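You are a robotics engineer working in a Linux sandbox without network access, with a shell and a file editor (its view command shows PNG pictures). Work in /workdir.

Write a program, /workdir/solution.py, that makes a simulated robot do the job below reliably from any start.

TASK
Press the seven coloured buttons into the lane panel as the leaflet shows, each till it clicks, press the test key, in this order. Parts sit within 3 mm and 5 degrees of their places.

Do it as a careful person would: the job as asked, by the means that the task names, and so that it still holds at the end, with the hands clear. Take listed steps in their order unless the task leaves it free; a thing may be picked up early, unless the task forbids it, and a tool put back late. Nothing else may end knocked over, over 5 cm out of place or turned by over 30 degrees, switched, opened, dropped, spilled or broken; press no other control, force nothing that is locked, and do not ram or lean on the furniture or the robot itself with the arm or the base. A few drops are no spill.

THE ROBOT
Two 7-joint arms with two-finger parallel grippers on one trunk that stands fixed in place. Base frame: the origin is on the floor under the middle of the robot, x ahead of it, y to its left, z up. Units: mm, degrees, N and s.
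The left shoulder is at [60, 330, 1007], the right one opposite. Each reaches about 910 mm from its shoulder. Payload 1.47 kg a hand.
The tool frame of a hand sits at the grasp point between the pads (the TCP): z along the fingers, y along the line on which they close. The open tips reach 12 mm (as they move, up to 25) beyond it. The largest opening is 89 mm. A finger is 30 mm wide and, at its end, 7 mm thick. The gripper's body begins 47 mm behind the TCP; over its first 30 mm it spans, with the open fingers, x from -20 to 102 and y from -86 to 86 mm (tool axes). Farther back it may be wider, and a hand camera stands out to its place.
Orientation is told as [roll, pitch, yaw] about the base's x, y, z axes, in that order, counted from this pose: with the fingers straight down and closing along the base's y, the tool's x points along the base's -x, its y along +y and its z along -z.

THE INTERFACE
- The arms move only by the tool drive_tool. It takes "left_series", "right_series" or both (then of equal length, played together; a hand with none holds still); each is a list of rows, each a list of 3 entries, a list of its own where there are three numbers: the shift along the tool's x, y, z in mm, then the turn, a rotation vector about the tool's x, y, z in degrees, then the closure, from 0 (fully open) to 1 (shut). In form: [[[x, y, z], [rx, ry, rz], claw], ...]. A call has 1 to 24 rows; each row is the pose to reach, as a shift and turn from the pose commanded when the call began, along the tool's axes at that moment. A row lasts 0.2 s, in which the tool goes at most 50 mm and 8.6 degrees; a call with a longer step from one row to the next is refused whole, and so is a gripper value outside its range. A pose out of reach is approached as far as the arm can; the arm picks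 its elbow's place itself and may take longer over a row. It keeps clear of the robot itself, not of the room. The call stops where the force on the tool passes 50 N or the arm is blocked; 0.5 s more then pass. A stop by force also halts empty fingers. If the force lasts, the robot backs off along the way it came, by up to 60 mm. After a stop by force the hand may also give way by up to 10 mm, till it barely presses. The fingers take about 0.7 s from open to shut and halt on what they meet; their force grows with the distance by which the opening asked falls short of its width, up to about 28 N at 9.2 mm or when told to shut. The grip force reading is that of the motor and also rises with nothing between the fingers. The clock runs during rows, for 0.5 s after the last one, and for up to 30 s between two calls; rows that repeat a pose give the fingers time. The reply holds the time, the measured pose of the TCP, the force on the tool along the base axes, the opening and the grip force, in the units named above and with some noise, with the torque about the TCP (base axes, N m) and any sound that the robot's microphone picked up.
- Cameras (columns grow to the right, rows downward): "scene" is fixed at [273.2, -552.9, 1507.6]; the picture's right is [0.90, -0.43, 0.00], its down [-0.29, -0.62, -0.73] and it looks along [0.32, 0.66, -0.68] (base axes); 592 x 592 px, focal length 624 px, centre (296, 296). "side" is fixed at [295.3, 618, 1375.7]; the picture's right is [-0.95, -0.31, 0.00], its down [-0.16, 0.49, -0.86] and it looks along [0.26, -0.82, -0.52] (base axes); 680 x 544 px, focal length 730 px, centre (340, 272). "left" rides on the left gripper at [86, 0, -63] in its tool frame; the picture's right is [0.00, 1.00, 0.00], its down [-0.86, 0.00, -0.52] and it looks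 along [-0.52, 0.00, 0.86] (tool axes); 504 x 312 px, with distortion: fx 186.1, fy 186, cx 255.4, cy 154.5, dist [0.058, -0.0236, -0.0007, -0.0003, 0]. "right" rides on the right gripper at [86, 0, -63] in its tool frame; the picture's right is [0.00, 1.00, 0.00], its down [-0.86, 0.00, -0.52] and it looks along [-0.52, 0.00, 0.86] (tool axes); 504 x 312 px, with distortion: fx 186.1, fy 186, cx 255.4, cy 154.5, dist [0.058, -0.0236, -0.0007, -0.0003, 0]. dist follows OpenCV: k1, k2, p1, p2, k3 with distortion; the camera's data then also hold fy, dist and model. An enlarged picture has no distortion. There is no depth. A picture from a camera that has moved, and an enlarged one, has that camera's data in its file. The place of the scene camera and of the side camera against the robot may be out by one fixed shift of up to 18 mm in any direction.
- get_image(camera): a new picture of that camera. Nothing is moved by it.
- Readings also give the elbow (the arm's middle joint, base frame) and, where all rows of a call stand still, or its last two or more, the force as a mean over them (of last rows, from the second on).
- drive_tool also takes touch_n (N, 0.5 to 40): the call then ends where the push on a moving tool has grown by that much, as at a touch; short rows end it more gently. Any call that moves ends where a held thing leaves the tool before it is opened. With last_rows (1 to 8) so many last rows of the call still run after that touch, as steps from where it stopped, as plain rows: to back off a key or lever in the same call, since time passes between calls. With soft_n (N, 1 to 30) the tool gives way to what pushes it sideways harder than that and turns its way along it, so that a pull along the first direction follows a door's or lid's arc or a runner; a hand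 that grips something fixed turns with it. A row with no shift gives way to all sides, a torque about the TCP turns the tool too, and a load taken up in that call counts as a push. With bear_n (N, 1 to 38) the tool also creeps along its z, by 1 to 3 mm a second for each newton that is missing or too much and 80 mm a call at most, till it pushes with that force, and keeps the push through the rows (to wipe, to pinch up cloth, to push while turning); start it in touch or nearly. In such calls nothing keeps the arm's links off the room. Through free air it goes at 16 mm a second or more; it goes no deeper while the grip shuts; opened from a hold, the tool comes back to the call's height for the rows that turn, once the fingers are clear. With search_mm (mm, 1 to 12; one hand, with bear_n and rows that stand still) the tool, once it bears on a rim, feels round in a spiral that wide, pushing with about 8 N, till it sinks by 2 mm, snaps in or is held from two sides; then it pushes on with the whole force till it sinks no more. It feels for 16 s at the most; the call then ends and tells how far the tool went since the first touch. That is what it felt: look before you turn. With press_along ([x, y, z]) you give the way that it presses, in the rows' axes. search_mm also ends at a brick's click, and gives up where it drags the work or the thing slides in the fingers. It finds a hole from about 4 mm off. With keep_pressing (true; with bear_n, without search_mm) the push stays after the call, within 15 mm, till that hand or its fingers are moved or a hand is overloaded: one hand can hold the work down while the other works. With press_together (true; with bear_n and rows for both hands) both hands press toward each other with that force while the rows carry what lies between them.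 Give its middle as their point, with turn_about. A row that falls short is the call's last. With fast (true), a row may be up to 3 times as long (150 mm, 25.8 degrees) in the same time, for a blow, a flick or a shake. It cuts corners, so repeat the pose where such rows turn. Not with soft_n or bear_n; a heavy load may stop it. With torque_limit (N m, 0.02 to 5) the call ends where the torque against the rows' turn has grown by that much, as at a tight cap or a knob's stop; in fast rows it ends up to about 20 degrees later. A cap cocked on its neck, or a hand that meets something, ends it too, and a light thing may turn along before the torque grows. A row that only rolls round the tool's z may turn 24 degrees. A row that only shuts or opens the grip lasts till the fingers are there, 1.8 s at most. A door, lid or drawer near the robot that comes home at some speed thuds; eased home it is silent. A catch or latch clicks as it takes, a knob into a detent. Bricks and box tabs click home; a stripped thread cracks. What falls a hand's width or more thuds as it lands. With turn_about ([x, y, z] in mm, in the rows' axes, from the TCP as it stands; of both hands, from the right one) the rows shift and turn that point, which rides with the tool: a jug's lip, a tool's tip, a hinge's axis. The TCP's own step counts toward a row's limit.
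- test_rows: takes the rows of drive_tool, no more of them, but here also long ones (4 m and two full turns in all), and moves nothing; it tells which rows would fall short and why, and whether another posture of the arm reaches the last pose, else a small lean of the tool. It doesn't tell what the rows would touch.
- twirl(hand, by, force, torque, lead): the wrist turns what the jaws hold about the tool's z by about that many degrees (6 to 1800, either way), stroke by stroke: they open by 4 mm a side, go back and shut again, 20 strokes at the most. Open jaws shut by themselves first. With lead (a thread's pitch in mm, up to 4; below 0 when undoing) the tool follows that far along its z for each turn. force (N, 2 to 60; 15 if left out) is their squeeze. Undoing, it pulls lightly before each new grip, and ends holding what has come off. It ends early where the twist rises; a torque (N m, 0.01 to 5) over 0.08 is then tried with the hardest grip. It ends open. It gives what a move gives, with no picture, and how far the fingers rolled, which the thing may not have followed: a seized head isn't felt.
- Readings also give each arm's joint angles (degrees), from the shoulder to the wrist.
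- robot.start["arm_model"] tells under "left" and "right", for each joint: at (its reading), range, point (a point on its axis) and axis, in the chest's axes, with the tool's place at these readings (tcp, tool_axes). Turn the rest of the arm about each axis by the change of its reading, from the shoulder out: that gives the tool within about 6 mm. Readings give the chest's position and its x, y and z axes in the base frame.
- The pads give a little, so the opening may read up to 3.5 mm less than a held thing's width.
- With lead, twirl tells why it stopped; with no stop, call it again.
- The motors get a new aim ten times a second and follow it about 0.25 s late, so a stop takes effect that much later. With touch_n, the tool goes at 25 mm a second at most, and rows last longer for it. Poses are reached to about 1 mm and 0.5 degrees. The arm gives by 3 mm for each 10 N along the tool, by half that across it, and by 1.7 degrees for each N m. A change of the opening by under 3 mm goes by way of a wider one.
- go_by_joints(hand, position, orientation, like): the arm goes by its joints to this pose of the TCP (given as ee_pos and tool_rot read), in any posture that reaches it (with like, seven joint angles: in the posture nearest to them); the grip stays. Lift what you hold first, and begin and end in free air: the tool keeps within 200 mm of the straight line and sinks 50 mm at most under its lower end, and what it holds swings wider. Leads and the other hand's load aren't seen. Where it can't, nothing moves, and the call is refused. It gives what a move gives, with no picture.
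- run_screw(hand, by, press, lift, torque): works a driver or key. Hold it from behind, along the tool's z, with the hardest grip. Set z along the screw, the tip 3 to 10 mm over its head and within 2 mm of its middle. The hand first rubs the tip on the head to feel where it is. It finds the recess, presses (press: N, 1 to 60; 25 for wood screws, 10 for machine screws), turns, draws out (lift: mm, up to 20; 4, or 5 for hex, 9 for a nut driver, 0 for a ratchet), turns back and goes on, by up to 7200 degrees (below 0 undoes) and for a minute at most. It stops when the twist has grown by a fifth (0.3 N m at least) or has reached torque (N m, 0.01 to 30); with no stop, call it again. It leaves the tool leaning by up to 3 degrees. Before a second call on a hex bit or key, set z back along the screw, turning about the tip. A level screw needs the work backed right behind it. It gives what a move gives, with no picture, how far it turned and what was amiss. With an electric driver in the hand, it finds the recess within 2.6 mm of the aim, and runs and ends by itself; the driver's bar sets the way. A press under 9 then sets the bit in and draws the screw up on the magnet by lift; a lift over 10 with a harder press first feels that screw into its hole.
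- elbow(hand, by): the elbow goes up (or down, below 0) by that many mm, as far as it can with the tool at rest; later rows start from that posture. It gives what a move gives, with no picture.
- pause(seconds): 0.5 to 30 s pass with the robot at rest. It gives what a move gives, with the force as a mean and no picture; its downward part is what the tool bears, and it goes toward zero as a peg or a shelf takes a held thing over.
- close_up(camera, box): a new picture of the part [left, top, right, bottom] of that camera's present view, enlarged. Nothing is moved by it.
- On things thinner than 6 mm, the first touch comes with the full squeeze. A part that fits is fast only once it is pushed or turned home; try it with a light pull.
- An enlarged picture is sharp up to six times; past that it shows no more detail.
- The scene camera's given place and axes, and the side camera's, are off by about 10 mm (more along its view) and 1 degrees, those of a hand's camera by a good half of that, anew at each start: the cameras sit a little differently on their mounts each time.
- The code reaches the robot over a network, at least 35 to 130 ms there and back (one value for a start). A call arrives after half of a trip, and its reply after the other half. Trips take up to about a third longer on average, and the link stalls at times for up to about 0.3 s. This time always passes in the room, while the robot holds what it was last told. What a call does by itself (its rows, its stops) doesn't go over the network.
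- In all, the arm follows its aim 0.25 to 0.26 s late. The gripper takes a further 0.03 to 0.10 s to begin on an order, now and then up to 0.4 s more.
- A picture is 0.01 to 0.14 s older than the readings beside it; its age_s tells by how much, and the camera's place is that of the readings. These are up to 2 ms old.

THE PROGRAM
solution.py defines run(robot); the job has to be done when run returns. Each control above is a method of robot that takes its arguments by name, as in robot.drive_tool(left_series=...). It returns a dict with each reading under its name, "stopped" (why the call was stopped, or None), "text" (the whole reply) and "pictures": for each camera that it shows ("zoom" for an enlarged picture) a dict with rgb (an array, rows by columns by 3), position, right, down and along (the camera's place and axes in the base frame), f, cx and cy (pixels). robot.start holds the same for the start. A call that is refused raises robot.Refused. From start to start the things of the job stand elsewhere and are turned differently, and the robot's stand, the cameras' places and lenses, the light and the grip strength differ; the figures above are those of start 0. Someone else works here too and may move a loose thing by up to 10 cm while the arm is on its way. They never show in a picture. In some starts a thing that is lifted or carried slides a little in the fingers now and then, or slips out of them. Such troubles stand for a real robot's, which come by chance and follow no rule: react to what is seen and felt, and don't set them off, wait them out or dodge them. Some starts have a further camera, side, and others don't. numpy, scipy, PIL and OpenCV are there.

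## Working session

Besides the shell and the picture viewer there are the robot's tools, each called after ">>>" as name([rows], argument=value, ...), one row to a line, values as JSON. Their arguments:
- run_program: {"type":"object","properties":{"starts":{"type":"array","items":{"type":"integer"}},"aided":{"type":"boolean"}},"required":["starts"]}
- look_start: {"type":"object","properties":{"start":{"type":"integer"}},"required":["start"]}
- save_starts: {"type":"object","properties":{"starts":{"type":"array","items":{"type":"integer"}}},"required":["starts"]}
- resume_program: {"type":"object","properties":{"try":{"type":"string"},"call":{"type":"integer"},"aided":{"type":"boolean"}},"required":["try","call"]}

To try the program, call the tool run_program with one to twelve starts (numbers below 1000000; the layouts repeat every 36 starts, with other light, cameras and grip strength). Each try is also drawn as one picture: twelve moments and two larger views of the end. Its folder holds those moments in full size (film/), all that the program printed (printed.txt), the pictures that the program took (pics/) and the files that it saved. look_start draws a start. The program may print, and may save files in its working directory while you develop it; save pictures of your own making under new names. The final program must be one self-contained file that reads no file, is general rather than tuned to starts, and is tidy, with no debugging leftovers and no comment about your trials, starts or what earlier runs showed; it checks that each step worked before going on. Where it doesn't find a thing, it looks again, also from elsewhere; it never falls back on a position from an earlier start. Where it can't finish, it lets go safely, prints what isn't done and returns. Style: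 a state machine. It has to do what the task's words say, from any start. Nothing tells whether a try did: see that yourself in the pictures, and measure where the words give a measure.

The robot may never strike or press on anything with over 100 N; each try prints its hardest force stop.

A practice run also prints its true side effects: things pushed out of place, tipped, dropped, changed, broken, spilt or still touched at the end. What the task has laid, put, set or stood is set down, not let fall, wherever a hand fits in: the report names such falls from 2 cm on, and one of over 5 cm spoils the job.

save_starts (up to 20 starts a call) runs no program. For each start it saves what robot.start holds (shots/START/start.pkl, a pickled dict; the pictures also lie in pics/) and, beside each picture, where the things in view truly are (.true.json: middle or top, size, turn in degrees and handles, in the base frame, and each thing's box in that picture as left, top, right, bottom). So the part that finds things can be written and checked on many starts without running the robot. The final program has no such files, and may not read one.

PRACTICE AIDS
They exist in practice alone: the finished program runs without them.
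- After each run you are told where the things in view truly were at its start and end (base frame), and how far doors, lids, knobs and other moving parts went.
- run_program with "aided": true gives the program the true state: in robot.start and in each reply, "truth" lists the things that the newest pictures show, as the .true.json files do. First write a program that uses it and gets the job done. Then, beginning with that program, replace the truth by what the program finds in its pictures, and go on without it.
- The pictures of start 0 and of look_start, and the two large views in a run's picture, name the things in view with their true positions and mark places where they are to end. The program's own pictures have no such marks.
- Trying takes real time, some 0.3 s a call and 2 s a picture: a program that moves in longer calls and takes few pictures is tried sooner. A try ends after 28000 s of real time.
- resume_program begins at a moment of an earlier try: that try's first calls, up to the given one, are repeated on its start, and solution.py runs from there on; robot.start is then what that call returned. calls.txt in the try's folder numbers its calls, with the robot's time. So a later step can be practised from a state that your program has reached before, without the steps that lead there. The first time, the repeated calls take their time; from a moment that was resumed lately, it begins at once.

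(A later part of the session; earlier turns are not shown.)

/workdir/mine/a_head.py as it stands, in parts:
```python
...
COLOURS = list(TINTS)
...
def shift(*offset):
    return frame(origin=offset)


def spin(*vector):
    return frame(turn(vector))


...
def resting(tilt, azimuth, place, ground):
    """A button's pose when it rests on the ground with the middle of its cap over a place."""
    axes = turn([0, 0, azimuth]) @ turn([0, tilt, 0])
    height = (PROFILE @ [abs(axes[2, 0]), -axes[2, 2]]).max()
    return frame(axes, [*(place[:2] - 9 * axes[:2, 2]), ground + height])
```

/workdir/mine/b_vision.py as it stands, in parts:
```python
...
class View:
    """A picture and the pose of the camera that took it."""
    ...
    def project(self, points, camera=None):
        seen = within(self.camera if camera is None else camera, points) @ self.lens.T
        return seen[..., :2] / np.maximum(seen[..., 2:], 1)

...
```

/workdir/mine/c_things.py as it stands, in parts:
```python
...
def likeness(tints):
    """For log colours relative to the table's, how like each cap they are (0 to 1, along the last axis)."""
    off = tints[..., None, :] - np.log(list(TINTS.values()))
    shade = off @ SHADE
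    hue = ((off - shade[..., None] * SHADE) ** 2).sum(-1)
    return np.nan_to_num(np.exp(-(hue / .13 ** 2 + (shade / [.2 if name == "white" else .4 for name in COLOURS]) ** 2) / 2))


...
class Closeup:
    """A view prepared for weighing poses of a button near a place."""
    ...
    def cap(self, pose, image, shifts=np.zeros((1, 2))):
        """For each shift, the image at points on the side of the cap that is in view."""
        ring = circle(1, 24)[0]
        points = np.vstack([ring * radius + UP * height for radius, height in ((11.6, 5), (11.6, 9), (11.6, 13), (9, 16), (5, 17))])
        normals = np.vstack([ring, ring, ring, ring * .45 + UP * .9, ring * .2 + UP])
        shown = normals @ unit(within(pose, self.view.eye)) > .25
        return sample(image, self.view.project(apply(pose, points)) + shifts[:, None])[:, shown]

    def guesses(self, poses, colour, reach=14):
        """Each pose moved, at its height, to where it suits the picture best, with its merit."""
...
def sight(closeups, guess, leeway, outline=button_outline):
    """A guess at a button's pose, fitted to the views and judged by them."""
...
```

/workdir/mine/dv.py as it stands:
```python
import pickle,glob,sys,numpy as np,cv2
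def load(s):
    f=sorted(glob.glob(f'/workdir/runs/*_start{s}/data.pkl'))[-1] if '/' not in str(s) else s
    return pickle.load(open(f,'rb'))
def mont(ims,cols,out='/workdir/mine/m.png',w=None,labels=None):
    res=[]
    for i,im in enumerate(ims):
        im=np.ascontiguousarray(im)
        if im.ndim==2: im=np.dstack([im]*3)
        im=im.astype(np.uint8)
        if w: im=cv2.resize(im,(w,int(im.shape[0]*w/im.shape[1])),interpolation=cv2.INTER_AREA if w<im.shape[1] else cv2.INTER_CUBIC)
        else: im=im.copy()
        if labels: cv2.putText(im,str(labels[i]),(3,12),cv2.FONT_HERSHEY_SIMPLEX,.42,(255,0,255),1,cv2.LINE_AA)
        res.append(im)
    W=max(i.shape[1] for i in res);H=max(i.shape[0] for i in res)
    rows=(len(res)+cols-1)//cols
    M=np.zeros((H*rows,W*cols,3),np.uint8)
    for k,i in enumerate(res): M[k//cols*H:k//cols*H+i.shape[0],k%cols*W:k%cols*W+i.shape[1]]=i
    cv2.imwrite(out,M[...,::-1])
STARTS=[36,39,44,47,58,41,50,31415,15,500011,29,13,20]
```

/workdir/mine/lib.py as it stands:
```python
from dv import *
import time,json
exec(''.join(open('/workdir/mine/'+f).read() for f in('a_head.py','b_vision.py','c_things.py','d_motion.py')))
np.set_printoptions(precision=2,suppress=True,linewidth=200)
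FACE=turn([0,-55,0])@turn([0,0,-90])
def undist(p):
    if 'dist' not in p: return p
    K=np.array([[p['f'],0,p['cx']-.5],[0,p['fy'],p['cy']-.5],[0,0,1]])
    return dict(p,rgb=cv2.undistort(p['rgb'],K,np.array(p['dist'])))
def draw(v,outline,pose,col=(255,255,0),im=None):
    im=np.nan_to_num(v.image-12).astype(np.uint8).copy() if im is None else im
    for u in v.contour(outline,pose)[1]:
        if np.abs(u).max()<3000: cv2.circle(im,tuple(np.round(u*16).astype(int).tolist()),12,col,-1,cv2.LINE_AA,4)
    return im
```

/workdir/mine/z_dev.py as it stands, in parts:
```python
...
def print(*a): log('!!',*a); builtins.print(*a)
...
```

>>> run_program(starts=[36,37,38,40], aided=true)

```text
start 36: the program ran to its end; ended at 629 s after 408 calls; force stops 0; side effects: none; picture: runs/012_start36/film.png
truly, at the start (base frame, mm): red lane button middle [467.0, -83.0, 758.0], turned 100.0 degrees; white lane button middle [708.0, -250.0, 758.0], turned -29.0 degrees; green lane button middle [579.0, -275.0, 758.0], turned -25.0 degrees; yellow lane button middle [510.0, -250.0, 758.0], turned 103.0 degrees; blue lane button middle [458.0, -233.0, 758.0], turned -155.0 degrees; black lane button middle [534.0, 56.0, 758.0], turned 5.0 degrees; orange lane button middle [565.0, -73.0, 758.0], turned 105.0 degrees; test key middle [642.0, 10.0, 811.0], slid to -0.0 (shut 0.0, open 3.0)
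truly, at the end (base frame, mm): red lane button middle [679.0, 190.0, 858.0], turned 96.0 degrees; white lane button middle [679.0, 130.0, 858.0], turned -60.0 degrees; green lane button middle [679.0, 70.0, 858.0], turned 33.0 degrees; yellow lane button middle [679.0, 10.0, 858.0], turned 89.0 degrees; blue lane button middle [645.0, 190.0, 809.0], turned -142.0 degrees; black lane button middle [645.0, 130.0, 809.0], turned 10.0 degrees; orange lane button middle [645.0, 70.0, 809.0], turned 99.0 degrees; test key middle [642.0, 10.0, 811.0], slid to -0.0 (shut 0.0, open 3.0); divider plate middle [606.0, 478.0, 792.0], turned 0.0 degrees; divider plate middle [606.0, 442.0, 792.0], turned 0.0 degrees; divider plate middle [606.0, 406.0, 792.0], turned 0.0 degrees; divider plate middle [606.0, 370.0, 792.0], turned 0.0 degrees; plate holder middle [606.0, 425.0, 758.0], turned -90.0 degrees; fork hood middle [636.0, -590.0, 768.0], turned -90.0 degrees
truly, parts that move: test key slides from 0 (shut) to 3 (open) mm: -0 at the start, -0 to 1.9 on the way, -0 at the end
locate: the blue button is not in sight
locate: the blue button is not in sight
locate: the black button is not in sight
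locate: the black button is not in sight
locate: the black button is not in sight
All seven buttons clicked home and the test key is pressed.

start 37: the program ran to its end; ended at 413 s after 252 calls; force stops 0; side effects: none; picture: runs/012_start37/film.png
truly, at the start (base frame, mm): red lane button middle [386.0, -221.0, 758.0], turned -151.0 degrees; white lane button middle [558.0, -245.0, 758.0], turned -39.0 degrees; green lane button middle [584.0, -23.0, 758.0], turned -179.0 degrees; yellow lane button middle [483.0, 94.0, 758.0], turned -30.0 degrees; blue lane button middle [496.0, -211.0, 758.0], turned -34.0 degrees; black lane button middle [680.0, -106.0, 758.0], turned 138.0 degrees; orange lane button middle [688.0, -180.0, 758.0], turned 132.0 degrees; test key middle [592.0, 60.0, 811.0], slid to -0.0 (shut 0.0, open 3.0)
truly, at the end (base frame, mm): red lane button middle [629.0, 240.0, 858.0], turned -91.0 degrees; white lane button middle [629.0, 180.0, 858.0], turned -96.0 degrees; green lane button middle [629.0, 120.0, 858.0], turned 157.0 degrees; yellow lane button middle [629.0, 60.0, 858.0], turned -48.0 degrees; blue lane button middle [595.0, 240.0, 809.0], turned -57.0 degrees; black lane button middle [595.0, 180.0, 809.0], turned 122.0 degrees; orange lane button middle [595.0, 120.0, 809.0], turned 106.0 degrees; test key middle [592.0, 60.0, 811.0], slid to -0.0 (shut 0.0, open 3.0); divider plate middle [556.0, 456.0, 792.0], turned 0.0 degrees; divider plate middle [556.0, 492.0, 792.0], turned 0.0 degrees; divider plate middle [556.0, 420.0, 792.0], turned 0.0 degrees; divider plate middle [556.0, 528.0, 792.0], turned 0.0 degrees; plate holder middle [556.0, 475.0, 758.0], turned -90.0 degrees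; fork hood middle [586.0, -540.0, 768.0], turned -90.0 degrees
truly, parts that move: test key slides from 0 (shut) to 3 (open) mm: -0 at the start, -0 to 3 on the way, -0 at the end
All seven buttons clicked home and the test key is pressed.

start 38: the program ran to its end; ended at 662 s after 406 calls; force stops 0; side effects: none; picture: runs/012_start38/film.png
truly, at the start (base frame, mm): red lane button middle [618.0, -16.0, 758.0], turned 76.0 degrees; white lane button middle [404.0, -182.0, 758.0], turned -139.0 degrees; green lane button middle [562.0, -43.0, 758.0], turned -32.0 degrees; yellow lane button middle [698.0, -45.0, 758.0], turned 163.0 degrees; blue lane button middle [486.0, 62.0, 758.0], turned 178.0 degrees; black lane button middle [516.0, -228.0, 758.0], turned -119.0 degrees; orange lane button middle [538.0, 88.0, 758.0], turned 13.0 degrees; test key middle [592.0, 60.0, 811.0], slid to -0.0 (shut 0.0, open 3.0)
truly, at the end (base frame, mm): red lane button middle [629.0, 240.0, 858.0], turned 121.0 degrees; white lane button middle [629.0, 180.0, 858.0], turned -130.0 degrees; green lane button middle [629.0, 120.0, 858.0], turned -62.0 degrees; yellow lane button middle [629.0, 60.0, 858.0], turned -138.0 degrees; blue lane button middle [595.0, 240.0, 809.0], turned 176.0 degrees; black lane button middle [595.0, 180.0, 809.0], turned -62.0 degrees; orange lane button middle [595.0, 120.0, 809.0], turned -82.0 degrees; test key middle [592.0, 60.0, 811.0], slid to -0.0 (shut 0.0, open 3.0); divider plate middle [556.0, 456.0, 792.0], turned 0.0 degrees; divider plate middle [556.0, 492.0, 792.0], turned 0.0 degrees; divider plate middle [556.0, 420.0, 792.0], turned 0.0 degrees; divider plate middle [556.0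, 528.0, 792.0], turned 0.0 degrees; plate holder middle [556.0, 475.0, 758.0], turned -90.0 degrees; fork hood middle [586.0, -540.0, 768.0], turned -90.0 degrees
truly, parts that move: test key slides from 0 (shut) to 3 (open) mm: -0 at the start, -0 to 2.9 on the way, -0 at the end
locate: the white button is not in sight
locate: the blue button is not in sight
choose: there is no way to take the blue button
locate: the blue button is not in sight
locate: the blue button is not in sight
All seven buttons clicked home and the test key is pressed.

start 40: the program ran to its end; ended at 1128 s after 1078 calls; force stops 0; side effects: none; picture: runs/012_start40/film.png
truly, at the start (base frame, mm): red lane button middle [405.0, 27.0, 758.0], turned -139.0 degrees; white lane button middle [525.0, -10.0, 758.0], turned -5.0 degrees; green lane button middle [376.0, -37.0, 758.0], turned -68.0 degrees; yellow lane button middle [493.0, 87.0, 758.0], turned -157.0 degrees; blue lane button middle [671.0, -99.0, 758.0], turned -86.0 degrees; black lane button middle [584.0, -221.0, 758.0], turned 29.0 degrees; orange lane button middle [348.0, -134.0, 758.0], turned -94.0 degrees; test key middle [542.0, 60.0, 811.0], slid to -0.0 (shut 0.0, open 3.0); button holder middle [496.0, -120.0, 752.0], turned -90.0 degrees; divider plate middle [506.0, 420.0, 792.0], turned 0.0 degrees
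truly, at the end (base frame, mm): red lane button middle [579.0, 240.0, 858.0], turned -159.0 degrees; white lane button middle [579.0, 180.0, 858.0], turned 68.0 degrees; green lane button middle [579.0, 120.0, 858.0], turned -83.0 degrees; yellow lane button middle [579.0, 60.0, 858.0], turned -68.0 degrees; blue lane button middle [671.0, -99.0, 758.0], turned -86.0 degrees; black lane button middle [584.0, -221.0, 758.0], turned 29.0 degrees; orange lane button middle [348.0, -134.0, 758.0], turned -94.0 degrees; test key middle [542.0, 60.0, 811.0], slid to -0.0 (shut 0.0, open 3.0); divider plate middle [506.0, 456.0, 792.0], turned 0.0 degrees; divider plate middle [506.0, 492.0, 792.0], turned 0.0 degrees; divider plate middle [506.0, 420.0, 792.0], turned 0.0 degrees; divider plate middle [506.0, 528.0, 792.0], turned 0.0 degrees; fork hood middle [536.0, -540.0, 768.0], turned -90.0 degrees; plate holder middle [506.0, 475.0, 758.0], turned -90.0 degrees; scrap tray middle [606.0, -425.0, 755.0], turned -90.0 degrees; square pot middle [516.0, 720.0, 785.0], turned -90.0 degrees
truly, parts that move: test key slides from 0 (shut) to 3 (open) mm: -0 at the start, -0 to -0 on the way, -0 at the end
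calibrate: the left hand did not get through (None)
insert: the red button does not go into its hole
locate: the red button is not in sight
locate: the red button is not in sight
locate: the red button is not in sight
choose: there is no way to take the white button
choose: there is no way to take the white button
locate: the yellow button is not in sight
locate: the yellow button is not in sight
locate: the yellow button is not in sight
locate: the yellow button is not in sight
locate: the yellow button is not in sight
locate: the yellow button is not in sight
locate: the blue button is not in sight
choose: there is no way to take the blue button
locate: the blue button is not in sight
choose: there is no way to take the blue button
locate: the blue button is not in sight
choose: there is no way to take the blue button
locate: the blue button is not in sight
locate: the blue button is not in sight
Not done: the blue button, the black button, the orange button, the test key
```

```bash
cd /workdir/runs && cut -c1-260 012_start36/log.txt | head -150
```

```text
[0 0s] find_panel red left tries 0
     find_panel 0.44 [546.6  83.7 807.6] dir [ 60.8  -0.6 -79.4]
     find_panel 0.82 [655.9 103.9 830.6] dir [ 67.1  50.2 -54.5]
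   panel [655.9 103.9 830.6]
[6 3s] calibrate red left tries 0
     test left hand would fall short: row 4 (row 4: joint 7 at its end (1 is at the shoulder); short by 11.0 mm and 61.0 degrees; another posture of the arm rea
     test left hand would fall short: row 5 (row 5: joint 7 at its end (1 is at the shoulder); short by 11.0 mm and 60.0 degrees; another posture of the arm rea
     test left hand would fall short: row 4, 5 (row 4: joint 7 at its end (1 is at the shoulder); short by 11.0 mm and 61.0 degrees; another posture of the arm 
     test left hand would fall short: row 5 (row 5: joint 7 at its end (1 is at the shoulder); short by 11.0 mm and 60.0 degrees; another posture of the arm rea
     no route left [ 382.6   85.6 1112.6   -0.1  -14.7   -0.1] [ 553.4   53.8  964.     8.8  -28.3 -226.5] rooms 347.3 125.3
     find_panel 0.72 [660.  106.  834.4] dir [ 36.6   0.8 -93.1]
     find_panel 0.78 [663.8 100.1 839.5] dir [ 67.9 -48.6 -54.9]
     find_panel 0.72 [664.8  99.9 838.8] dir [ 70.1  44.1 -56.1]
     find_panel 0.82 [657.8 103.4 830. ] dir [ 84.   -2.3 -54.2]
     find_panel 0.66 [667.3  92.9 839.8] dir [ 36.9  -4.5 -92.8]
     find_panel 0.73 [669.6 100.3 841.2] dir [ 39.3   0.4 -92. ]
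     find_panel 0.71 [654.8 107.2 827.9] dir [ 65.7 -45.  -60.5]
     find_panel 0.72 [656.8 106.7 840.7] dir [ 66.1  50.7 -55.3]
     find_panel 0.76 [662.   93.  841.7] dir [ 86.5  -3.7 -50.1]
   left key [641.9  10.3 811.5] [642.0, 10.0, 811.0] tilt 54.92 0.02 mount [ 6.  -1.9  1.4] [ 0.1 -0.1  0. ]
   right key [640.8  10.4 810.8] [642.0, 10.0, 811.0] tilt 55.06 -0.14 mount [1.6 7.7 7.6] [-0.1 -0.4 -0.1]
[44 64s] survey red right tries 0
   board [193.7  71.6 131.9] -16 true [ 206.7 -175.7  132.9] -93.0 holder [ 595.7 -169.6  752.1] 0 [596.0, -170.0, 752.0]
   spots [('white', 1.15, [709, -258]), ('orange', 1.07, [563, -72]), ('black', 0.98, [533, 59]), ('green', 0.91, [580, -277]), ('red', 0.86, [463, -77]), ('blue', 0.61, [453, -229]), ('white', 0.55, [769, -271]), ('yellow', 0.48, [506, -247]), ('black', 0.48,
   cpu 14
[59 77s] locate red right tries 0
     best_sighting red 0.82 [466.4 -83.4 758.2] tilt 0 0
   err [-0.6 -0.4  0.2] tilt 0
[62 96s] choose red right tries 1
   plan right follow 0 cost -15 take [466.4 -83.4 786.7   0.    0.  135. ] put [656.  190.1 874.6  -0.1 -55.1 135.1] grip [-0.   0.  28.5]
[63 96s] approach red right tries 1
     best_sighting red 0.82 [466.1 -83.  758.5] tilt 0 0
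   err [-0.9 -0.   0.5] tilt 0
[66 107s] grasp red right tries 1
     feel 5 False rest [0.1 0.4 0. ] F [ 0.2 -0.1  0.1]  
   gap 23.7 grip [ 0.4  0.  28.7]
[75 120s] carry red right tries 1
[77 123s] insert red right tries 1
     in_fingers 0.69 [ 0.9 -0.2 28. ] exp [ 0.4  0.  28.7] true [ 0.6  0.4 28.6] swivel 0.6
     feel 5 False rest [ 0.4  0.2 -0.1] F [-0.8  0.  -0.1]  ('hole', array([-0.7, -0.1, 10.1]))
     call 81 drive_tool stopped stopped in row 12 (right hand): the force on the tool changed by as much as was asked; the commanded pose now lies on the row's line, as far along as the tool got heard snap F [-0.8, -2.9, 2.0]
     feel 16 True rest [ 0.6 -0.  -6.5] F [-1.2  2.9 -1.8] snap ('hole', array([-0.7, -0.2,  0.5]))
[84 136s] advance red right tries 1
[84 136s] locate white right tries 0
     best_sighting white 0.74 [ 707.2 -250.1  758.3] tilt 0 0
   err [-0.8 -0.1  0.3] tilt 0
[87 140s] choose white right tries 1
   plan right follow 0 cost -12 take [ 707.2 -250.1  786.8    0.     0.    90. ] put [655.7 130.1 874.4  -0.1 -55.1 105.1] grip [-0.   0.  28.5]
[88 140s] approach white right tries 1
     best_sighting white 0.66 [ 707.  -249.9  758.5] tilt 0 0
   err [-1.   0.1  0.5] tilt 0
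[91 149s] grasp white right tries 1
     feel 5 False rest [ 0.4  0.2 -0.9] F [-0.4 -0.1 -0.3]  
   gap 23.7 grip [ 0.5  0.  29.5]
[100 162s] carry white right tries 1
[102 168s] insert white right tries 1
     in_fingers 0.69 [ 0.1 -0.5 29.7] exp [ 0.5 -0.  29.5] true [ 0.7  0.2 29.5] swivel 0.7
     feel 5 False rest [ 0.1 -0.5  0.6] F [-0.8  2.2 -0.1]  ('hole', array([-0.5, -1. ,  9.4]))
     call 108 drive_tool stopped stopped in row 12 (right hand): the force on the tool changed by as much as was asked; the commanded pose now lies on the row's line, as far along as the tool got heard snap F [-0.2, -3.7, 1.8]
     feel 16 True rest [-0.4  0.1 -5.6] F [-3.2  2.3 -1.2] snap ('hole', array([-0.1, -0.5, -0.4]))
[111 184s] advance white right tries 1
[111 184s] locate green right tries 0
     best_sighting green 0.84 [ 578.7 -274.7  758.2] tilt 0 0
   err [-0.3  0.3  0.2] tilt 0
[114 188s] choose green right tries 1
   plan right follow 0 cost -6 take [ 578.7 -274.7  786.7    0.     0.   210. ] put [655.4  70.1 874.2  -0.1 -55.1 165.1] grip [-0.   0.  28.5]
[115 188s] approach green right tries 1
     best_sighting green 0.82 [ 578.6 -274.6  758.4] tilt 0 0
   err [-0.4  0.4  0.4] tilt 0
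[118 196s] grasp green right tries 1
     feel 5 False rest [ 0.2 -0.4 -0.3] F [-0.1 -0.2 -0.1]  
   gap 24.0 grip [-0.2  0.  28.4]
[127 210s] carry green right tries 1
[129 214s] insert green right tries 1
     in_fingers 0.78 [-0.4 -0.3 28.3] exp [-0.2 -0.  28.4] true [-0.3  0.2 28.7] swivel 0.5
     feel 5 False rest [ 0.5  0.7 -0.2] F [-1.  -1.6 -0.9]  ('hole', array([ 0.2,  0.6, 10.2]))
     call 135 drive_tool stopped stopped in row 12 (right hand): the force on the tool changed by as much as was asked; the commanded pose now lies on the row's line, as far along as the tool got heard snap F [-0.8, 0.2, -1.2]
     feel 16 True rest [-0.4 -0.  -6. ] F [-1.3 -0.6  0. ] snap ('hole', array([-0.3, -0.2, -0. ]))
[138 229s] advance green right tries 1
[138 229s] locate yellow right tries 0
     best_sighting yellow 0.83 [ 509.3 -250.   758.2] tilt 0 0
   err [-0.7  0.   0.2] tilt 0
[141 233s] choose yellow right tries 1
   plan right follow 0 cost -13 take [ 509.3 -250.   786.7    0.     0.    90. ] put [655.1  10.1 874.   -0.1 -55.1 105.1] grip [-0.   0.  28.5]
[142 233s] approach yellow right tries 1
     best_sighting yellow 0.78 [ 508.9 -249.5  758.6] tilt 0 0
   err [-1.1  0.5  0.6] tilt 0
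[145 243s] grasp yellow right tries 1
     feel 5 False rest [ 0.4  1.6 -0.3] F [-0.9 -0.2 -0.1]  
   gap 23.5 grip [ 0.3  0.  28.6]
[153 255s] carry yellow right tries 1
[155 258s] insert yellow right tries 1
     in_fingers 0.66 [ 0.2 -0.4 28.4] exp [ 0.3 -0.  28.6] true [-0.2  0.  29.4] swivel 0.7
     feel 5 False rest [ 0.7 -0.3  0.5] F [-4.5 -0.1 -0.7]  ('hole', array([-1.3,  0. ,  9.5]))
     call 161 drive_tool stopped None heard snap F [-9.1, -7.9, 7.3]
     feel 16 False rest [ 0.4  0.2 -5.9] F [ -7.4   2.7 -11.7] snap ('hole', array([-0.9,  0.5, -0.1]))
[164 274s] advance yellow right tries 1
[164 274s] locate blue right tries 0
     best_sighting None 0.78 [ 452.  -227.9  777.3] tilt 154 -38
     best_sighting None 0.41 [548.8 353.4 757.4] tilt 149 112
     best_sighting None 0.32 [ 764.  -253.8  771.8] tilt 124 -84
!! locate: the blue button is not in sight
[173 293s] recover blue right tries 2
[176 299s] survey blue right tries 2
   board [193.7  71.6 131.9] -16 true [ 206.7 -175.7  132.9] -93.0 holder [ 595.7 -169.7  752.1] 0 [596.0, -170.0, 752.0]
   spots [('orange', 1.15, [568, -73]), ('black', 0.92, [534, 56]), ('blue', 0.66, [456, -229]), ('black', 0.61, [621, -3]), ('black', 0.54, [391, -177]), ('black', 0.49, [803, -213]), ('black', 0.47, [615, 181]), ('black', 0.47, [379, -37]), ('black', 0.46, [
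[191 311s] locate blue right tries 2
     test right hand would fall short: row 1 (row 1: the arm would meet the robot's body; short by 86.0 mm and 23.0 degrees; another posture of the arm reaches 
     test right hand would fall short: row 2 (row 2: the arm would meet the robot's body; short by 86.0 mm and 23.0 degrees; another posture of the arm reaches 
     test right hand would fall short: row 1, 2 (row 1: the arm would meet the robot's body; short by 80.0 mm and 23.0 degrees; another posture of the arm reach
     test right hand would fall short: row 2 (row 2: the arm would meet the robot's body; short by 86.0 mm and 23.0 degrees; another posture of the arm reaches 
     no route right [ 488.8 -343.1  957.4    9.1  -33.1  133.2] [ 358.2 -262.8  819.5   24.   -37.1  182.7] rooms 83.2 28.7
     test right hand would fall short: row 1 (row 1: the arm would meet the robot's body; short by 50.0 mm and 3.0 degrees; another posture of the arm reaches t
     test right hand would fall short: row 2 (row 2: the arm would meet the robot's body; short by 50.0 mm and 3.0 degrees; another posture of the arm reaches t
     test right hand would fall short: row 1 (row 1: the arm would meet the robot's body; short by 42.0 mm and 2.0 degrees; another posture of the arm reaches t
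     test right hand would fall short: row 2 (row 2: the arm would meet the robot's body; short by 50.0 mm and 3.0 degrees; another posture of the arm reaches t
     no route right [ 488.8 -343.1  957.4    9.1  -33.1  133.2] [ 361.2 -272.3  818.2    9.3  -43.2  132.3] rooms 83.2 27.4
     test right hand would fall short: row 1 (row 1: the arm would meet the robot's body; short by 67.0 mm and 14.0 degrees; another posture of the arm reaches 
     test right hand would fall short: row 2 (row 2: the arm would meet the robot's body; short by 69.0 mm and 14.0 degrees; another posture of the arm reaches 
     test right hand would fall short: row 1 (row 1: the arm would meet the robot's body; short by 36.0 mm and 8.0 degrees; another posture of the arm reaches t
     test right hand would fall short: row 2 (row 2: the arm would meet the robot's body; short by 69.0 mm and 14.0 degrees; another posture of the arm reaches 
     no route right [ 488.8 -343.1  957.4    9.1  -33.1  133.2] [ 347.2 -227.6  808.4    0.   -47.   180. ] rooms 83.2 27.5
     best_sighting None 0.8 [ 456.6 -239.8  776.7] tilt 154 79
     best_sighting None 0.41 [549.7 348.1 754.7] tilt 119 -92
     best_sighting black 0.36 [637.  -12.6 753.6] tilt 128 -172
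!! locate: the blue button is not in sight
[212 335s] recover blue right tries 4
[215 340s] survey blue right tries 4
   board [193.7  71.6 131.9] -16 true [ 206.7 -175.7  132.9] -93.0 holder [ 595.9 -169.4  752.1] 0 [596.0, -170.0, 752.0]
   spots [('orange', 1.17, [566, -72]), ('black', 0.94, [533, 59]), ('blue', 0.65, [456, -229]), ('black', 0.55, [404, -35]), ('white', 0.46, [796, -278]), ('black', 0.42, [638, -297]), ('black', 0.38, [656, -395]), ('black', 0.37, [798, -200]), ('black', 0.37
[230 351s] locate blue right tries 4
     test right hand would fall short: row 1 (row 1: the arm would meet the robot's body; short by 72.0 mm and 16.0 degrees; another posture of the arm reaches 
     test right hand would fall short: row 2 (row 2: the arm would meet the robot's body; short by 73.0 mm and 16.0 degrees; another posture of the arm reaches 
     test right hand would fall short: row 1, 2 (row 1: the arm would meet the robot's body; short by 68.0 mm and 16.0 degrees; another posture of the arm reach
     test right hand would fall short: row 2 (row 2: the arm would meet the robot's body; short by 73.0 mm and 17.0 degrees; another posture of the arm reaches 
     no route right [ 528.1 -339.2  981.7    8.8  -23.4  133.8] [ 358.2 -262.8  819.5   24.   -37.1  182.7] rooms 104.3 19.6
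     best_sighting blue 0.83 [ 457.6 -232.8  758. ] tilt 0 0
   err [-0.4  0.2  0. ] tilt 0
[237 359s] choose blue right tries 5
   plan right follow 0 cost -15 take [ 457.6 -232.8  786.5    0.     0.   150. ] put [621.6 190.5 825.4  -0.1 -55.1 150.1] grip [-0.   0.  28.5]
[238 359s] approach blue right tries 5
     best_sighting blue 0.79 [ 457.3 -232.5  758. ] tilt 0 0
   err [-0.7  0.5  0. ] tilt 0
[241 368s] grasp blue right tries 5
     feel 5 False rest [ 0.3  1.2 -1.1] F [-0.1 -0.3 -0.1]  
   gap 24.1 grip [ 0.3  0.  28.9]
[250 381s] carry blue right tries 5
[252 385s] insert blue right tries 5
     in_fingers 0.77 [-0.2 -0.5 28.6] exp [ 0.3  0.  28.9] true [-0.5 -0.4 28.9] swivel 0.7
     call 257 drive_tool stopped stopped in row 8 (right hand): the force on the tool changed by as much as was asked; the commanded pose now lies on the row's line, as far along as the tool got heard None F [-0.7, -0.8, -0.7]
```

```bash
cd /workdir/runs && cut -c1-220 012_start40/log.txt | head -120; tail -qn1 012_*/log.txt
```

```text
[0 0s] find_panel red left tries 0
     find_panel 0.57 [562.8 148.  825.8] dir [ 70.4   6.1 -70.8]
     find_panel 0.86 [564.7 147.6 827.5] dir [ 54.9  54.2 -63.7]
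   panel [564.7 147.6 827.5]
[6 3s] calibrate red left tries 0
     test left hand would fall short: row 4 (row 4: joint 7 at its end (1 is at the shoulder); short by 6.0 mm and 50.0 degrees; another posture of the arm reac
     test left hand would fall short: row 5 (row 5: joint 7 at its end (1 is at the shoulder); short by 6.0 mm and 50.0 degrees; another posture of the arm reac
     test left hand would fall short: row 4, 5 (row 4: joint 7 at its end (1 is at the shoulder); short by 6.0 mm and 50.0 degrees; another posture of the arm r
     test left hand would fall short: row 5 (row 5: joint 7 at its end (1 is at the shoulder); short by 6.0 mm and 50.0 degrees; another posture of the arm reac
     no route left [ 371.4  124.  1080.     0.2  -14.8   -0.1] [ 462.6   96.3  961.3    8.8  -28.3 -226.5] rooms 317.7 125.5
     find_panel 0.74 [568.  151.1 828.9] dir [ 35.8   2.1 -93.4]
     find_panel 0.74 [565.5 149.1 826.5] dir [ 66.9  46.2 -58.2]
     find_panel 0.73 [562.5 143.5 829. ] dir [ 41.7 -39.6 -81.8]
     find_panel 0.7 [568.2 150.6 828.9] dir [ 67.  -46.8 -57.7]
!! calibrate: the left hand did not get through (None)
[28 37s] recover red left tries 1
[30 40s] survey red left tries 1
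     test left hand would fall short: row 1 (row 1: joint 1 at its end (1 is at the shoulder); short by 130.0 mm and 0.0 degrees; another posture of the arm rea
     test left hand would fall short: row 2 (row 2: joint 1 at its end (1 is at the shoulder); short by 130.0 mm and 0.0 degrees; another posture of the arm rea
     test left hand would fall short: row 1, 2 (row 1: joint 1 at its end (1 is at the shoulder); short by 130.0 mm and 0.0 degrees; another posture of the arm 
     test left hand would fall short: row 2 (row 2: joint 1 at its end (1 is at the shoulder); short by 114.0 mm and 1.0 degrees; another posture of the arm rea
     no route left [ 495.    36.9  991.2   -8.6   -8.4 -135. ] [ 496.4  -92.5  989.6   -8.5   -8.5 -135. ] rooms 107.9 144.7
     test left hand would fall short: row 1 (row 1: joint 1 at its end (1 is at the shoulder); short by 145.0 mm and 15.0 degrees; another posture of the arm re
     test left hand would fall short: row 2 (row 2: joint 1 at its end (1 is at the shoulder); short by 145.0 mm and 15.0 degrees; another posture of the arm re
     test left hand would fall short: row 1, 2 (row 1: joint 1 at its end (1 is at the shoulder); short by 145.0 mm and 15.0 degrees; another posture of the arm
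     test left hand would fall short: row 2 (row 2: joint 1 at its end (1 is at the shoulder); short by 89.0 mm and 10.0 degrees; another posture of the arm rea
     no route left [ 495.    36.9  991.2   -8.6   -8.4 -135. ] [ 433.3  -92.5  969.3   -8.7  -23.4 -133.9] rooms 107.9 136.8
     test left hand would fall short: row 1 (row 1: joint 1 at its end (1 is at the shoulder); short by 124.0 mm and 20.0 degrees; another posture of the arm re
     test left hand would fall short: row 2 (row 2: joint 1 at its end (1 is at the shoulder); short by 116.0 mm and 19.0 degrees; another posture of the arm re
     test left hand would fall short: row 1, 2 (row 1: joint 1 at its end (1 is at the shoulder); short by 124.0 mm and 20.0 degrees; another posture of the arm
     test left hand would fall short: row 2 (row 2: joint 1 at its end (1 is at the shoulder); short by 86.0 mm and 17.0 degrees; another posture of the arm rea
     no route left [ 495.    36.9  991.2   -8.6   -8.4 -135. ] [ 377.5  -92.5  933.4   -9.1  -38.2 -132.7] rooms 107.9 97.9
     test left hand would fall short: row 1 (row 1: joint 1 at its end (1 is at the shoulder); short by 122.0 mm and 45.0 degrees; another posture of the arm re
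     test left hand would fall short: row 2 (row 2: joint 1 at its end (1 is at the shoulder); short by 122.0 mm and 45.0 degrees; another posture of the arm re
     test left hand would fall short: row 1, 2 (row 1: joint 1 at its end (1 is at the shoulder); short by 122.0 mm and 45.0 degrees; another posture of the arm
     test left hand would fall short: row 2 (row 2: joint 1 at its end (1 is at the shoulder); short by 127.0 mm and 34.0 degrees; another posture of the arm re
     no route left [ 495.    36.9  991.2   -8.6   -8.4 -135. ] [543.6 -74.4 989.6 -12.    0.  -90. ] rooms 107.9 108.0
     test left hand would fall short: row 1 (row 1: joint 1 at its end (1 is at the shoulder); short by 113.0 mm and 47.0 degrees; another posture of the arm re
     test left hand would fall short: row 2 (row 2: joint 1 at its end (1 is at the shoulder); short by 113.0 mm and 47.0 degrees; another posture of the arm re
     test left hand would fall short: row 1, 2 (row 1: joint 1 at its end (1 is at the shoulder); short by 113.0 mm and 47.0 degrees; another posture of the arm
     test left hand would fall short: row 2 (row 2: joint 1 at its end (1 is at the shoulder); short by 87.0 mm and 33.0 degrees; another posture of the arm rea
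     no route left [ 495.    36.9  991.2   -8.6   -8.4 -135. ] [478.9 -74.4 981.5 -12.1 -14.8 -88.4] rooms 107.9 141.6
     test left hand would fall short: row 1 (row 1: joint 1 at its end (1 is at the shoulder); short by 137.0 mm and 52.0 degrees; another posture of the arm re
     test left hand would fall short: row 2 (row 2: joint 1 at its end (1 is at the shoulder); short by 137.0 mm and 52.0 degrees; another posture of the arm re
     test left hand would fall short: row 1, 2 (row 1: joint 1 at its end (1 is at the shoulder); short by 137.0 mm and 52.0 degrees; another posture of the arm
     test left hand would fall short: row 2 (row 2: joint 1 at its end (1 is at the shoulder); short by 68.0 mm and 31.0 degrees; another posture of the arm rea
     no route left [ 495.    36.9  991.2   -8.6   -8.4 -135. ] [418.4 -74.4 957.  -12.6 -29.5 -86.8] rooms 107.9 121.4
     test left hand would fall short: row 1, 2, 3 (row 1: joint 1 at its end (1 is at the shoulder); short by 86.0 mm and 46.0 degrees; another posture of the a
     test left hand would fall short: row 2, 3, 4 (row 2: joint 1 at its end (1 is at the shoulder); short by 86.0 mm and 46.0 degrees; another posture of the a
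     test left hand would fall short: row 1, 2, 3, 4 (row 1: joint 1 at its end (1 is at the shoulder); short by 86.0 mm and 46.0 degrees; another posture of th
     test left hand would fall short: row 2, 3, 4 (row 2: joint 1 at its end (1 is at the shoulder); short by 51.0 mm and 28.0 degrees; another posture of the a
     no route left [ 495.    36.9  991.2   -8.6   -8.4 -135. ] [ 415.4 -206.5  955.2   12.6  -29.5 -273.2] rooms 107.9 119.6
     test left hand would fall short: row 1 (row 1: joint 1 at its end (1 is at the shoulder); short by 248.0 mm and 15.0 degrees; another posture of the arm re
     test left hand would fall short: row 2 (row 2: joint 1 at its end (1 is at the shoulder); short by 248.0 mm and 15.0 degrees; another posture of the arm re
     test left hand would fall short: row 1, 2 (row 1: joint 1 at its end (1 is at the shoulder); short by 248.0 mm and 15.0 degrees; another posture of the arm
     test left hand would fall short: row 2 (row 2: joint 1 at its end (1 is at the shoulder); short by 200.0 mm and 12.0 degrees; another posture of the arm re
     no route left [ 495.    36.9  991.2   -8.6   -8.4 -135. ] [ 433.2 -202.5  969.3   -8.7  -23.4 -133.9] rooms 107.9 136.8
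     test left hand would fall short: row 1 (row 1: joint 1 at its end (1 is at the shoulder); short by 240.0 mm and 0.0 degrees; another posture of the arm rea
     test left hand would fall short: row 2 (row 2: joint 1 at its end (1 is at the shoulder); short by 240.0 mm and 0.0 degrees; another posture of the arm rea
     test left hand would fall short: row 1, 2 (row 1: joint 1 at its end (1 is at the shoulder); short by 240.0 mm and 0.0 degrees; another posture of the arm 
     test left hand would fall short: row 2 (row 2: joint 1 at its end (1 is at the shoulder); short by 217.0 mm and 0.0 degrees; another posture of the arm rea
     no route left [ 495.    36.9  991.2   -8.6   -8.4 -135. ] [ 496.3 -202.5  989.6   -8.5   -8.5 -135. ] rooms 107.9 159.5
     test left hand would fall short: row 1 (row 1: joint 1 at its end (1 is at the shoulder); short by 272.0 mm and 30.0 degrees; another posture of the arm re
     test left hand would fall short: row 2 (row 2: joint 1 at its end (1 is at the shoulder); short by 272.0 mm and 30.0 degrees; another posture of the arm re
     test left hand would fall short: row 1, 2 (row 1: joint 1 at its end (1 is at the shoulder); short by 272.0 mm and 30.0 degrees; another posture of the arm
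     test left hand would fall short: row 2 (row 2: joint 1 at its end (1 is at the shoulder); short by 201.0 mm and 24.0 degrees; another posture of the arm re
     no route left [ 495.    36.9  991.2   -8.6   -8.4 -135. ] [ 377.5 -202.5  933.4   -9.1  -38.2 -132.7] rooms 107.9 97.9
     test left hand would fall short: row 1 (row 1: joint 1 at its end (1 is at the shoulder); short by 222.0 mm and 47.0 degrees; another posture of the arm re
     test left hand would fall short: row 2 (row 2: joint 1 at its end (1 is at the shoulder); short by 222.0 mm and 47.0 degrees; another posture of the arm re
     test left hand would fall short: row 1, 2 (row 1: joint 1 at its end (1 is at the shoulder); short by 222.0 mm and 47.0 degrees; another posture of the arm
     test left hand would fall short: row 2 (row 2: joint 1 at its end (1 is at the shoulder); short by 192.0 mm and 40.0 degrees; another posture of the arm re
     no route left [ 495.    36.9  991.2   -8.6   -8.4 -135. ] [ 478.8 -184.4  981.5  -12.1  -14.8  -88.4] rooms 107.9 149.0
     test left hand would fall short: row 1 (row 1: joint 1 at its end (1 is at the shoulder); short by 237.0 mm and 54.0 degrees; another posture of the arm re
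     test left hand would fall short: row 2 (row 2: joint 1 at its end (1 is at the shoulder); short by 237.0 mm and 54.0 degrees; another posture of the arm re
     test left hand would fall short: row 1, 2 (row 1: joint 1 at its end (1 is at the shoulder); short by 237.0 mm and 54.0 degrees; another posture of the arm
     test left hand would fall short: row 2 (row 2: joint 1 at its end (1 is at the shoulder); short by 183.0 mm and 43.0 degrees; another posture of the arm re
     no route left [ 495.    36.9  991.2   -8.6   -8.4 -135. ] [ 418.4 -184.4  957.   -12.6  -29.5  -86.8] rooms 107.9 121.4
     test left hand would fall short: row 1 (row 1: joint 1 at its end (1 is at the shoulder); short by 227.0 mm and 45.0 degrees; another posture of the arm re
     test left hand would fall short: row 2 (row 2: joint 1 at its end (1 is at the shoulder); short by 227.0 mm and 45.0 degrees; another posture of the arm re
     test left hand would fall short: row 1, 2 (row 1: joint 1 at its end (1 is at the shoulder); short by 227.0 mm and 45.0 degrees; another posture of the arm
     test left hand would fall short: row 2 (row 2: joint 1 at its end (1 is at the shoulder); short by 217.0 mm and 38.0 degrees; another posture of the arm re
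     no route left [ 495.    36.9  991.2   -8.6   -8.4 -135. ] [ 543.5 -184.4  989.6  -12.     0.   -90. ] rooms 107.9 158.8
   board [147.5 -35.7 131.9] 0 true [279.  -90.4 133.3] -94.0 holder [ 495.6 -120.4  751.7] 0 [496.0, -120.0, 752.0]
   spots [('orange', 1.13, [343, -140]), ('green', 1.04, [373, -39]), ('yellow', 1.02, [493, 86]), ('black', 0.84, [287, 113]), ('red', 0.79, [404, 25]), ('white', 0.77, [524, -10]), ('black', 0.6, [294, 30]), ('black', 
   cpu 10
[91 46s] locate red left tries 1
     best_sighting red 0.86 [405.4  25.9 757.8] tilt 0 0
   err [ 0.4 -1.1 -0.2] tilt 0
[94 62s] choose red left tries 2
   plan left follow 0 cost -15 take [ 405.4   25.9  786.3    0.     0.  -150. ] put [ 556.   239.5  874.    -0.   -55.  -150. ] grip [-0.   0.  28.5]
[95 62s] approach red left tries 2
     best_sighting red 0.83 [405.3  26.  757.9] tilt 0 0
   err [ 0.3 -1.  -0.1] tilt 0
[98 68s] grasp red left tries 2
     feel 5 False rest [ 0.5 -0.2  0.6] F [-0.3 -0.1 -0. ]  
   gap 24.2 grip [ 0.3  0.  28.1]
[107 82s] carry red left tries 2
[109 84s] insert red left tries 2
     in_fingers 0.8 [-3.2  0.6 27.3] exp [ 0.3 -0.  28.1] true [-0.1  0.2 27.6] swivel 25.8
     call 114 drive_tool stopped stopped in row 10 (left hand): the force on the tool changed by as much as was asked; the commanded pose now lies on the row's line, as far along as the tool got heard None F [-0.8, 0.4, 
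     feel 5 True rest [ 2.7  0.2 -6.4] F [-0.2 -0.1 -0.9]  ('hole', array([ 0. , -0.1, 17. ]))
     call 119 drive_tool stopped stopped in row 10 (left hand): the force on the tool changed by as much as was asked; the commanded pose now lies on the row's line, as far along as the tool got heard None F [-1.1, 0.2, 
     feel 5 True rest [ 2.4 -0.6 -5.8] F [-0.2  0.1 -1.1]  ('hole', array([-0.7, -1.8, 16.3]))
     call 124 drive_tool stopped stopped in row 11 (left hand): the force on the tool changed by as much as was asked; the commanded pose now lies on the row's line, as far along as the tool got heard None F [-1.8, 0.7, 
     feel 5 True rest [ 3.3 -0.4 -6.7] F [ 0.4 -0.5 -2.1]  ('hole', array([-0.2,  2.4, 17.5]))
     call 127 drive_tool stopped stopped in row 11 (left hand): the force on the tool changed by as much as was asked; the commanded pose now lies on the row's line, as far along as the tool got heard None F [-0.6, 0.2, 
     feel 5 True rest [ 1.6  0.2 -6.1] F [ 0.2 -0.2 -0.7]  ('hole', array([-2.3, -2.2, 16.1]))
     call 132 drive_tool stopped stopped in row 10 (left hand): the force on the tool changed by as much as was asked; the commanded pose now lies on the row's line, as far along as the tool got heard None F [-1.3, 1.0, 
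     feel 5 True rest [ 1.9  0.  -7.1] F [-0.7 -0.4 -1.4]  ('hole', array([ 0.9, -0. , 17.3]))
     call 137 drive_tool stopped stopped in row 11 (left hand): the force on the tool changed by as much as was asked; the commanded pose now lies on the row's line, as far along as the tool got heard None F [-1.1, -0.1,
     feel 5 True rest [ 2.8  0.4 -6.6] F [ 0.1  0.3 -1.1]  ('hole', array([ 1.7, -1.3, 17.2]))
     call 141 drive_tool stopped stopped in row 9 (left hand): the force on the tool changed by as much as was asked; the commanded pose now lies on the row's line, as far along as the tool got heard None F [0.1, 0.4, 0.
     feel 5 True rest [ 2.1  1.  -6.5] F [ 0.  -0.5 -0. ]  ('hole', array([-1.5, -0.2, 16.8]))
!! insert: the red button does not go into its hole
[142 134s] recover red left tries 3
[144 138s] put_aside red left tries 3
[146 141s] set_down red left tries 3
     in_fingers 0.83 [-1.6  1.  24.3] exp [-3.2  0.6 27.3] true [ 0.2  0.  27.3] swivel 10.5
     call 151 drive_tool stopped stopped in row 9 (left hand): the force on the tool changed by as much as was asked; the commanded pose now lies on the row's line, as far along as the tool got heard None F [1.4, -0.1, 0
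     feel 2.5 True rest [ 5.4 -0.2 -7.9] F [ 1.  -0.6  0.8]  
END 628.7 calls 408 real 473 cpu 149
END 412.7 calls 252 real 274 cpu 65
END 661.6 calls 406 real 492 cpu 150
END 1128.3 calls 1078 real 950 cpu 327
```

```bash
cd /workdir/mine && cat > v1.py <<'E'
from lib import *
D=load(36); ims=[];lab=[]
for d in D:
    if d['tag']=='locate' and d['seated'] in(4,5): ims.append(d['pic']['rgb']); lab.append(f"36 {d['call']} {COLOURS[d['seated']]}")
ims=ims[:1]+ims[3:4]+ims[6:8];lab=lab[:1]+lab[3:4]+lab[6:8]
ims+=[d['pic']['rgb'] for d in D if d['tag']=='calibrate'][:2]; lab+=['cal']*2
ims+=[d['pic']['rgb'] for d in D if d['tag']=='survey'][:5]; lab+=['survey']*5
D=load(40)
ims+=[d['pic']['rgb'] for d in D if d['tag']=='insert'][:1]; lab+=['40 insert']
mont(ims,3,labels=lab)
E
python v1.py
```

```text
(no output)
```

View /workdir/mine/m.png

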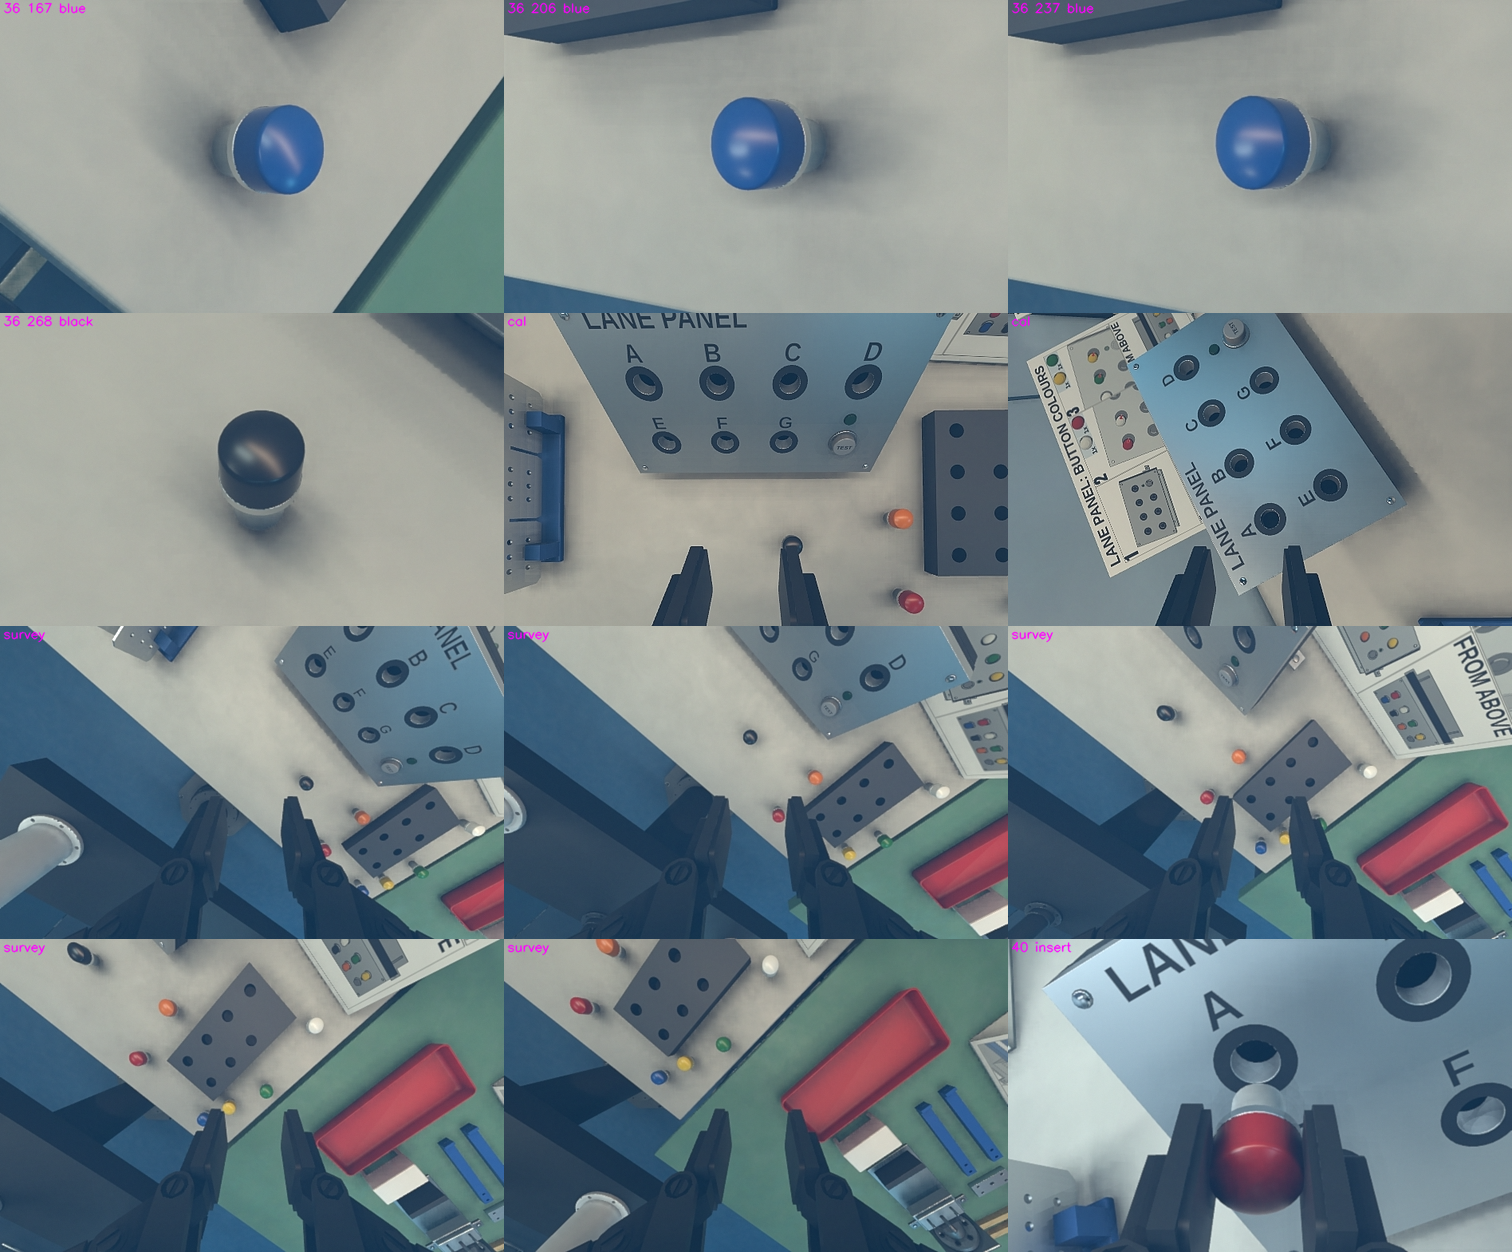

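```bash
cd /workdir/mine && cat > v2.py <<'E'
from lib import *
ims=[];lab=[]
D=load(40); d=[d for d in D if d['tag']=='insert'][0]; v=View(d['pic'],d['mount']); ex=d['pose']@d['grip']; c=Closeup(v,ex[:3,3])
for across, slide, swivel in itertools.product((0, -4, 4), (0, 4), (0, -14, 14)):
    S=sight([c],ex @ shift(across, 0, 9 - slide) @ spin(0, swivel, 0) @ shift(0, 0, -9),(1,1,.7,1,5,0))
    G=np.linalg.inv(d['pose'])@S.pose
    print(across,slide,swivel,G[:3,3],round(G[0,2]*57.3),round(float(S.support),2),round(float(S.merit)))
    if (across,slide,swivel) in((0,0,0),(0,0,14),(0,0,-14)):
        u=v.project(ex[:3,3]).astype(int); ims.append(draw(v,button_outline,S.pose)[u[1]-75:u[1]+105,u[0]-90:u[0]+90]); lab.append(f'{across} {slide} {swivel}')
D=load(36); d=[d for d in D if d['call']==167][0]; v=View(d['pic'],d['mount']); P=np.array([453,-229,762.]); c=Closeup(v,P)
for m,g in c.guesses([resting(0,0,P,740),resting(153,-38,P,764)],'blue'):
    S=sight([c],g,(4,4,4,6,6,0)); print(m,S.merit,S.support,S.colour,S.pose[:3,3],np.exp(np.median(c.cap(S.pose,c.tints)[0],0)),likeness(c.cap(S.pose,c.tints)[0]).mean(0))
    u=v.project(P).astype(int); ims.append(draw(v,button_outline,S.pose)[u[1]-90:u[1]+90,u[0]-90:u[0]+90]); lab.append('')
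mont(ims,3,w=480,labels=lab)
E
python v2.py
```

```text
0 0 0 [ 0.15  0.61 28.08] 0 0.74 61
0 0 -14 [-2.53  0.59 27.11] 22 0.75 56
0 0 14 [ 0.22  0.61 28.01] 0 0.74 61
0 4 0 [-0.04  0.6  28.35] 0 0.74 62
0 4 -14 [-0.2   0.6  28.51] 0 0.75 62
0 4 14 [ 1.74  0.25 31.48] -19 0.44 19
-4 0 0 [ 2.86  0.48 25.63] 5 0.61 40
-4 0 -14 [ 0.91  0.57 27.37] 1 0.73 59
-4 0 14 [ 4.68  0.43 28.7 ] -13 0.38 8
-4 4 0 [ 6.17  0.31 29.9 ] 0 0.31 -4
-4 4 -14 [ 3.25  0.4  30.5 ] 18 0.33 0
-4 4 14 [ 8.7   0.44 31.04] -20 0.32 -1
4 0 0 [ 0.05  0.6  28.18] 0 0.75 62
4 0 -14 [-3.16  0.62 27.31] 25 0.8 60
4 0 14 [-2.73  0.5  30.5 ] -8 0.43 15
4 4 0 [-0.22  0.6  28.54] 0 0.75 62
4 4 -14 [-3.86  0.49 29.49] 19 0.72 53
4 4 14 [-0.09  0.6  28.38] 0 0.74 62
83.78026 87.93820981507866 0.8595885 blue [ 457.74 -232.69  758.14] [0.34 0.57 0.92] [0.   0.   0.   0.   0.48 0.04 0.  ]
99.97412 88.82583618164062 0.7555172 None [ 451.4  -227.11  778.65] [nan nan nan] [nan nan nan nan nan nan nan]
numpy/_core/fromnumeric.py:3860: RuntimeWarning: Mean of empty slice.
  return _methods._mean(a, axis=axis, dtype=dtype,
numpy/_core/_methods.py:136: RuntimeWarning: invalid value encountered in divide
  ret = um.true_divide(
/workdir/mine/v2.py:12: RuntimeWarning: Mean of empty slice.
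  S=sight([c],g,(4,4,4,6,6,0)); print(m,S.merit,S.support,S.colour,S.pose[:3,3],np.exp(np.median(c.cap(S.pose,c.tints)[0],0)),likeness(c.cap(S.pose,c.tints)[0]).mean(0))
```

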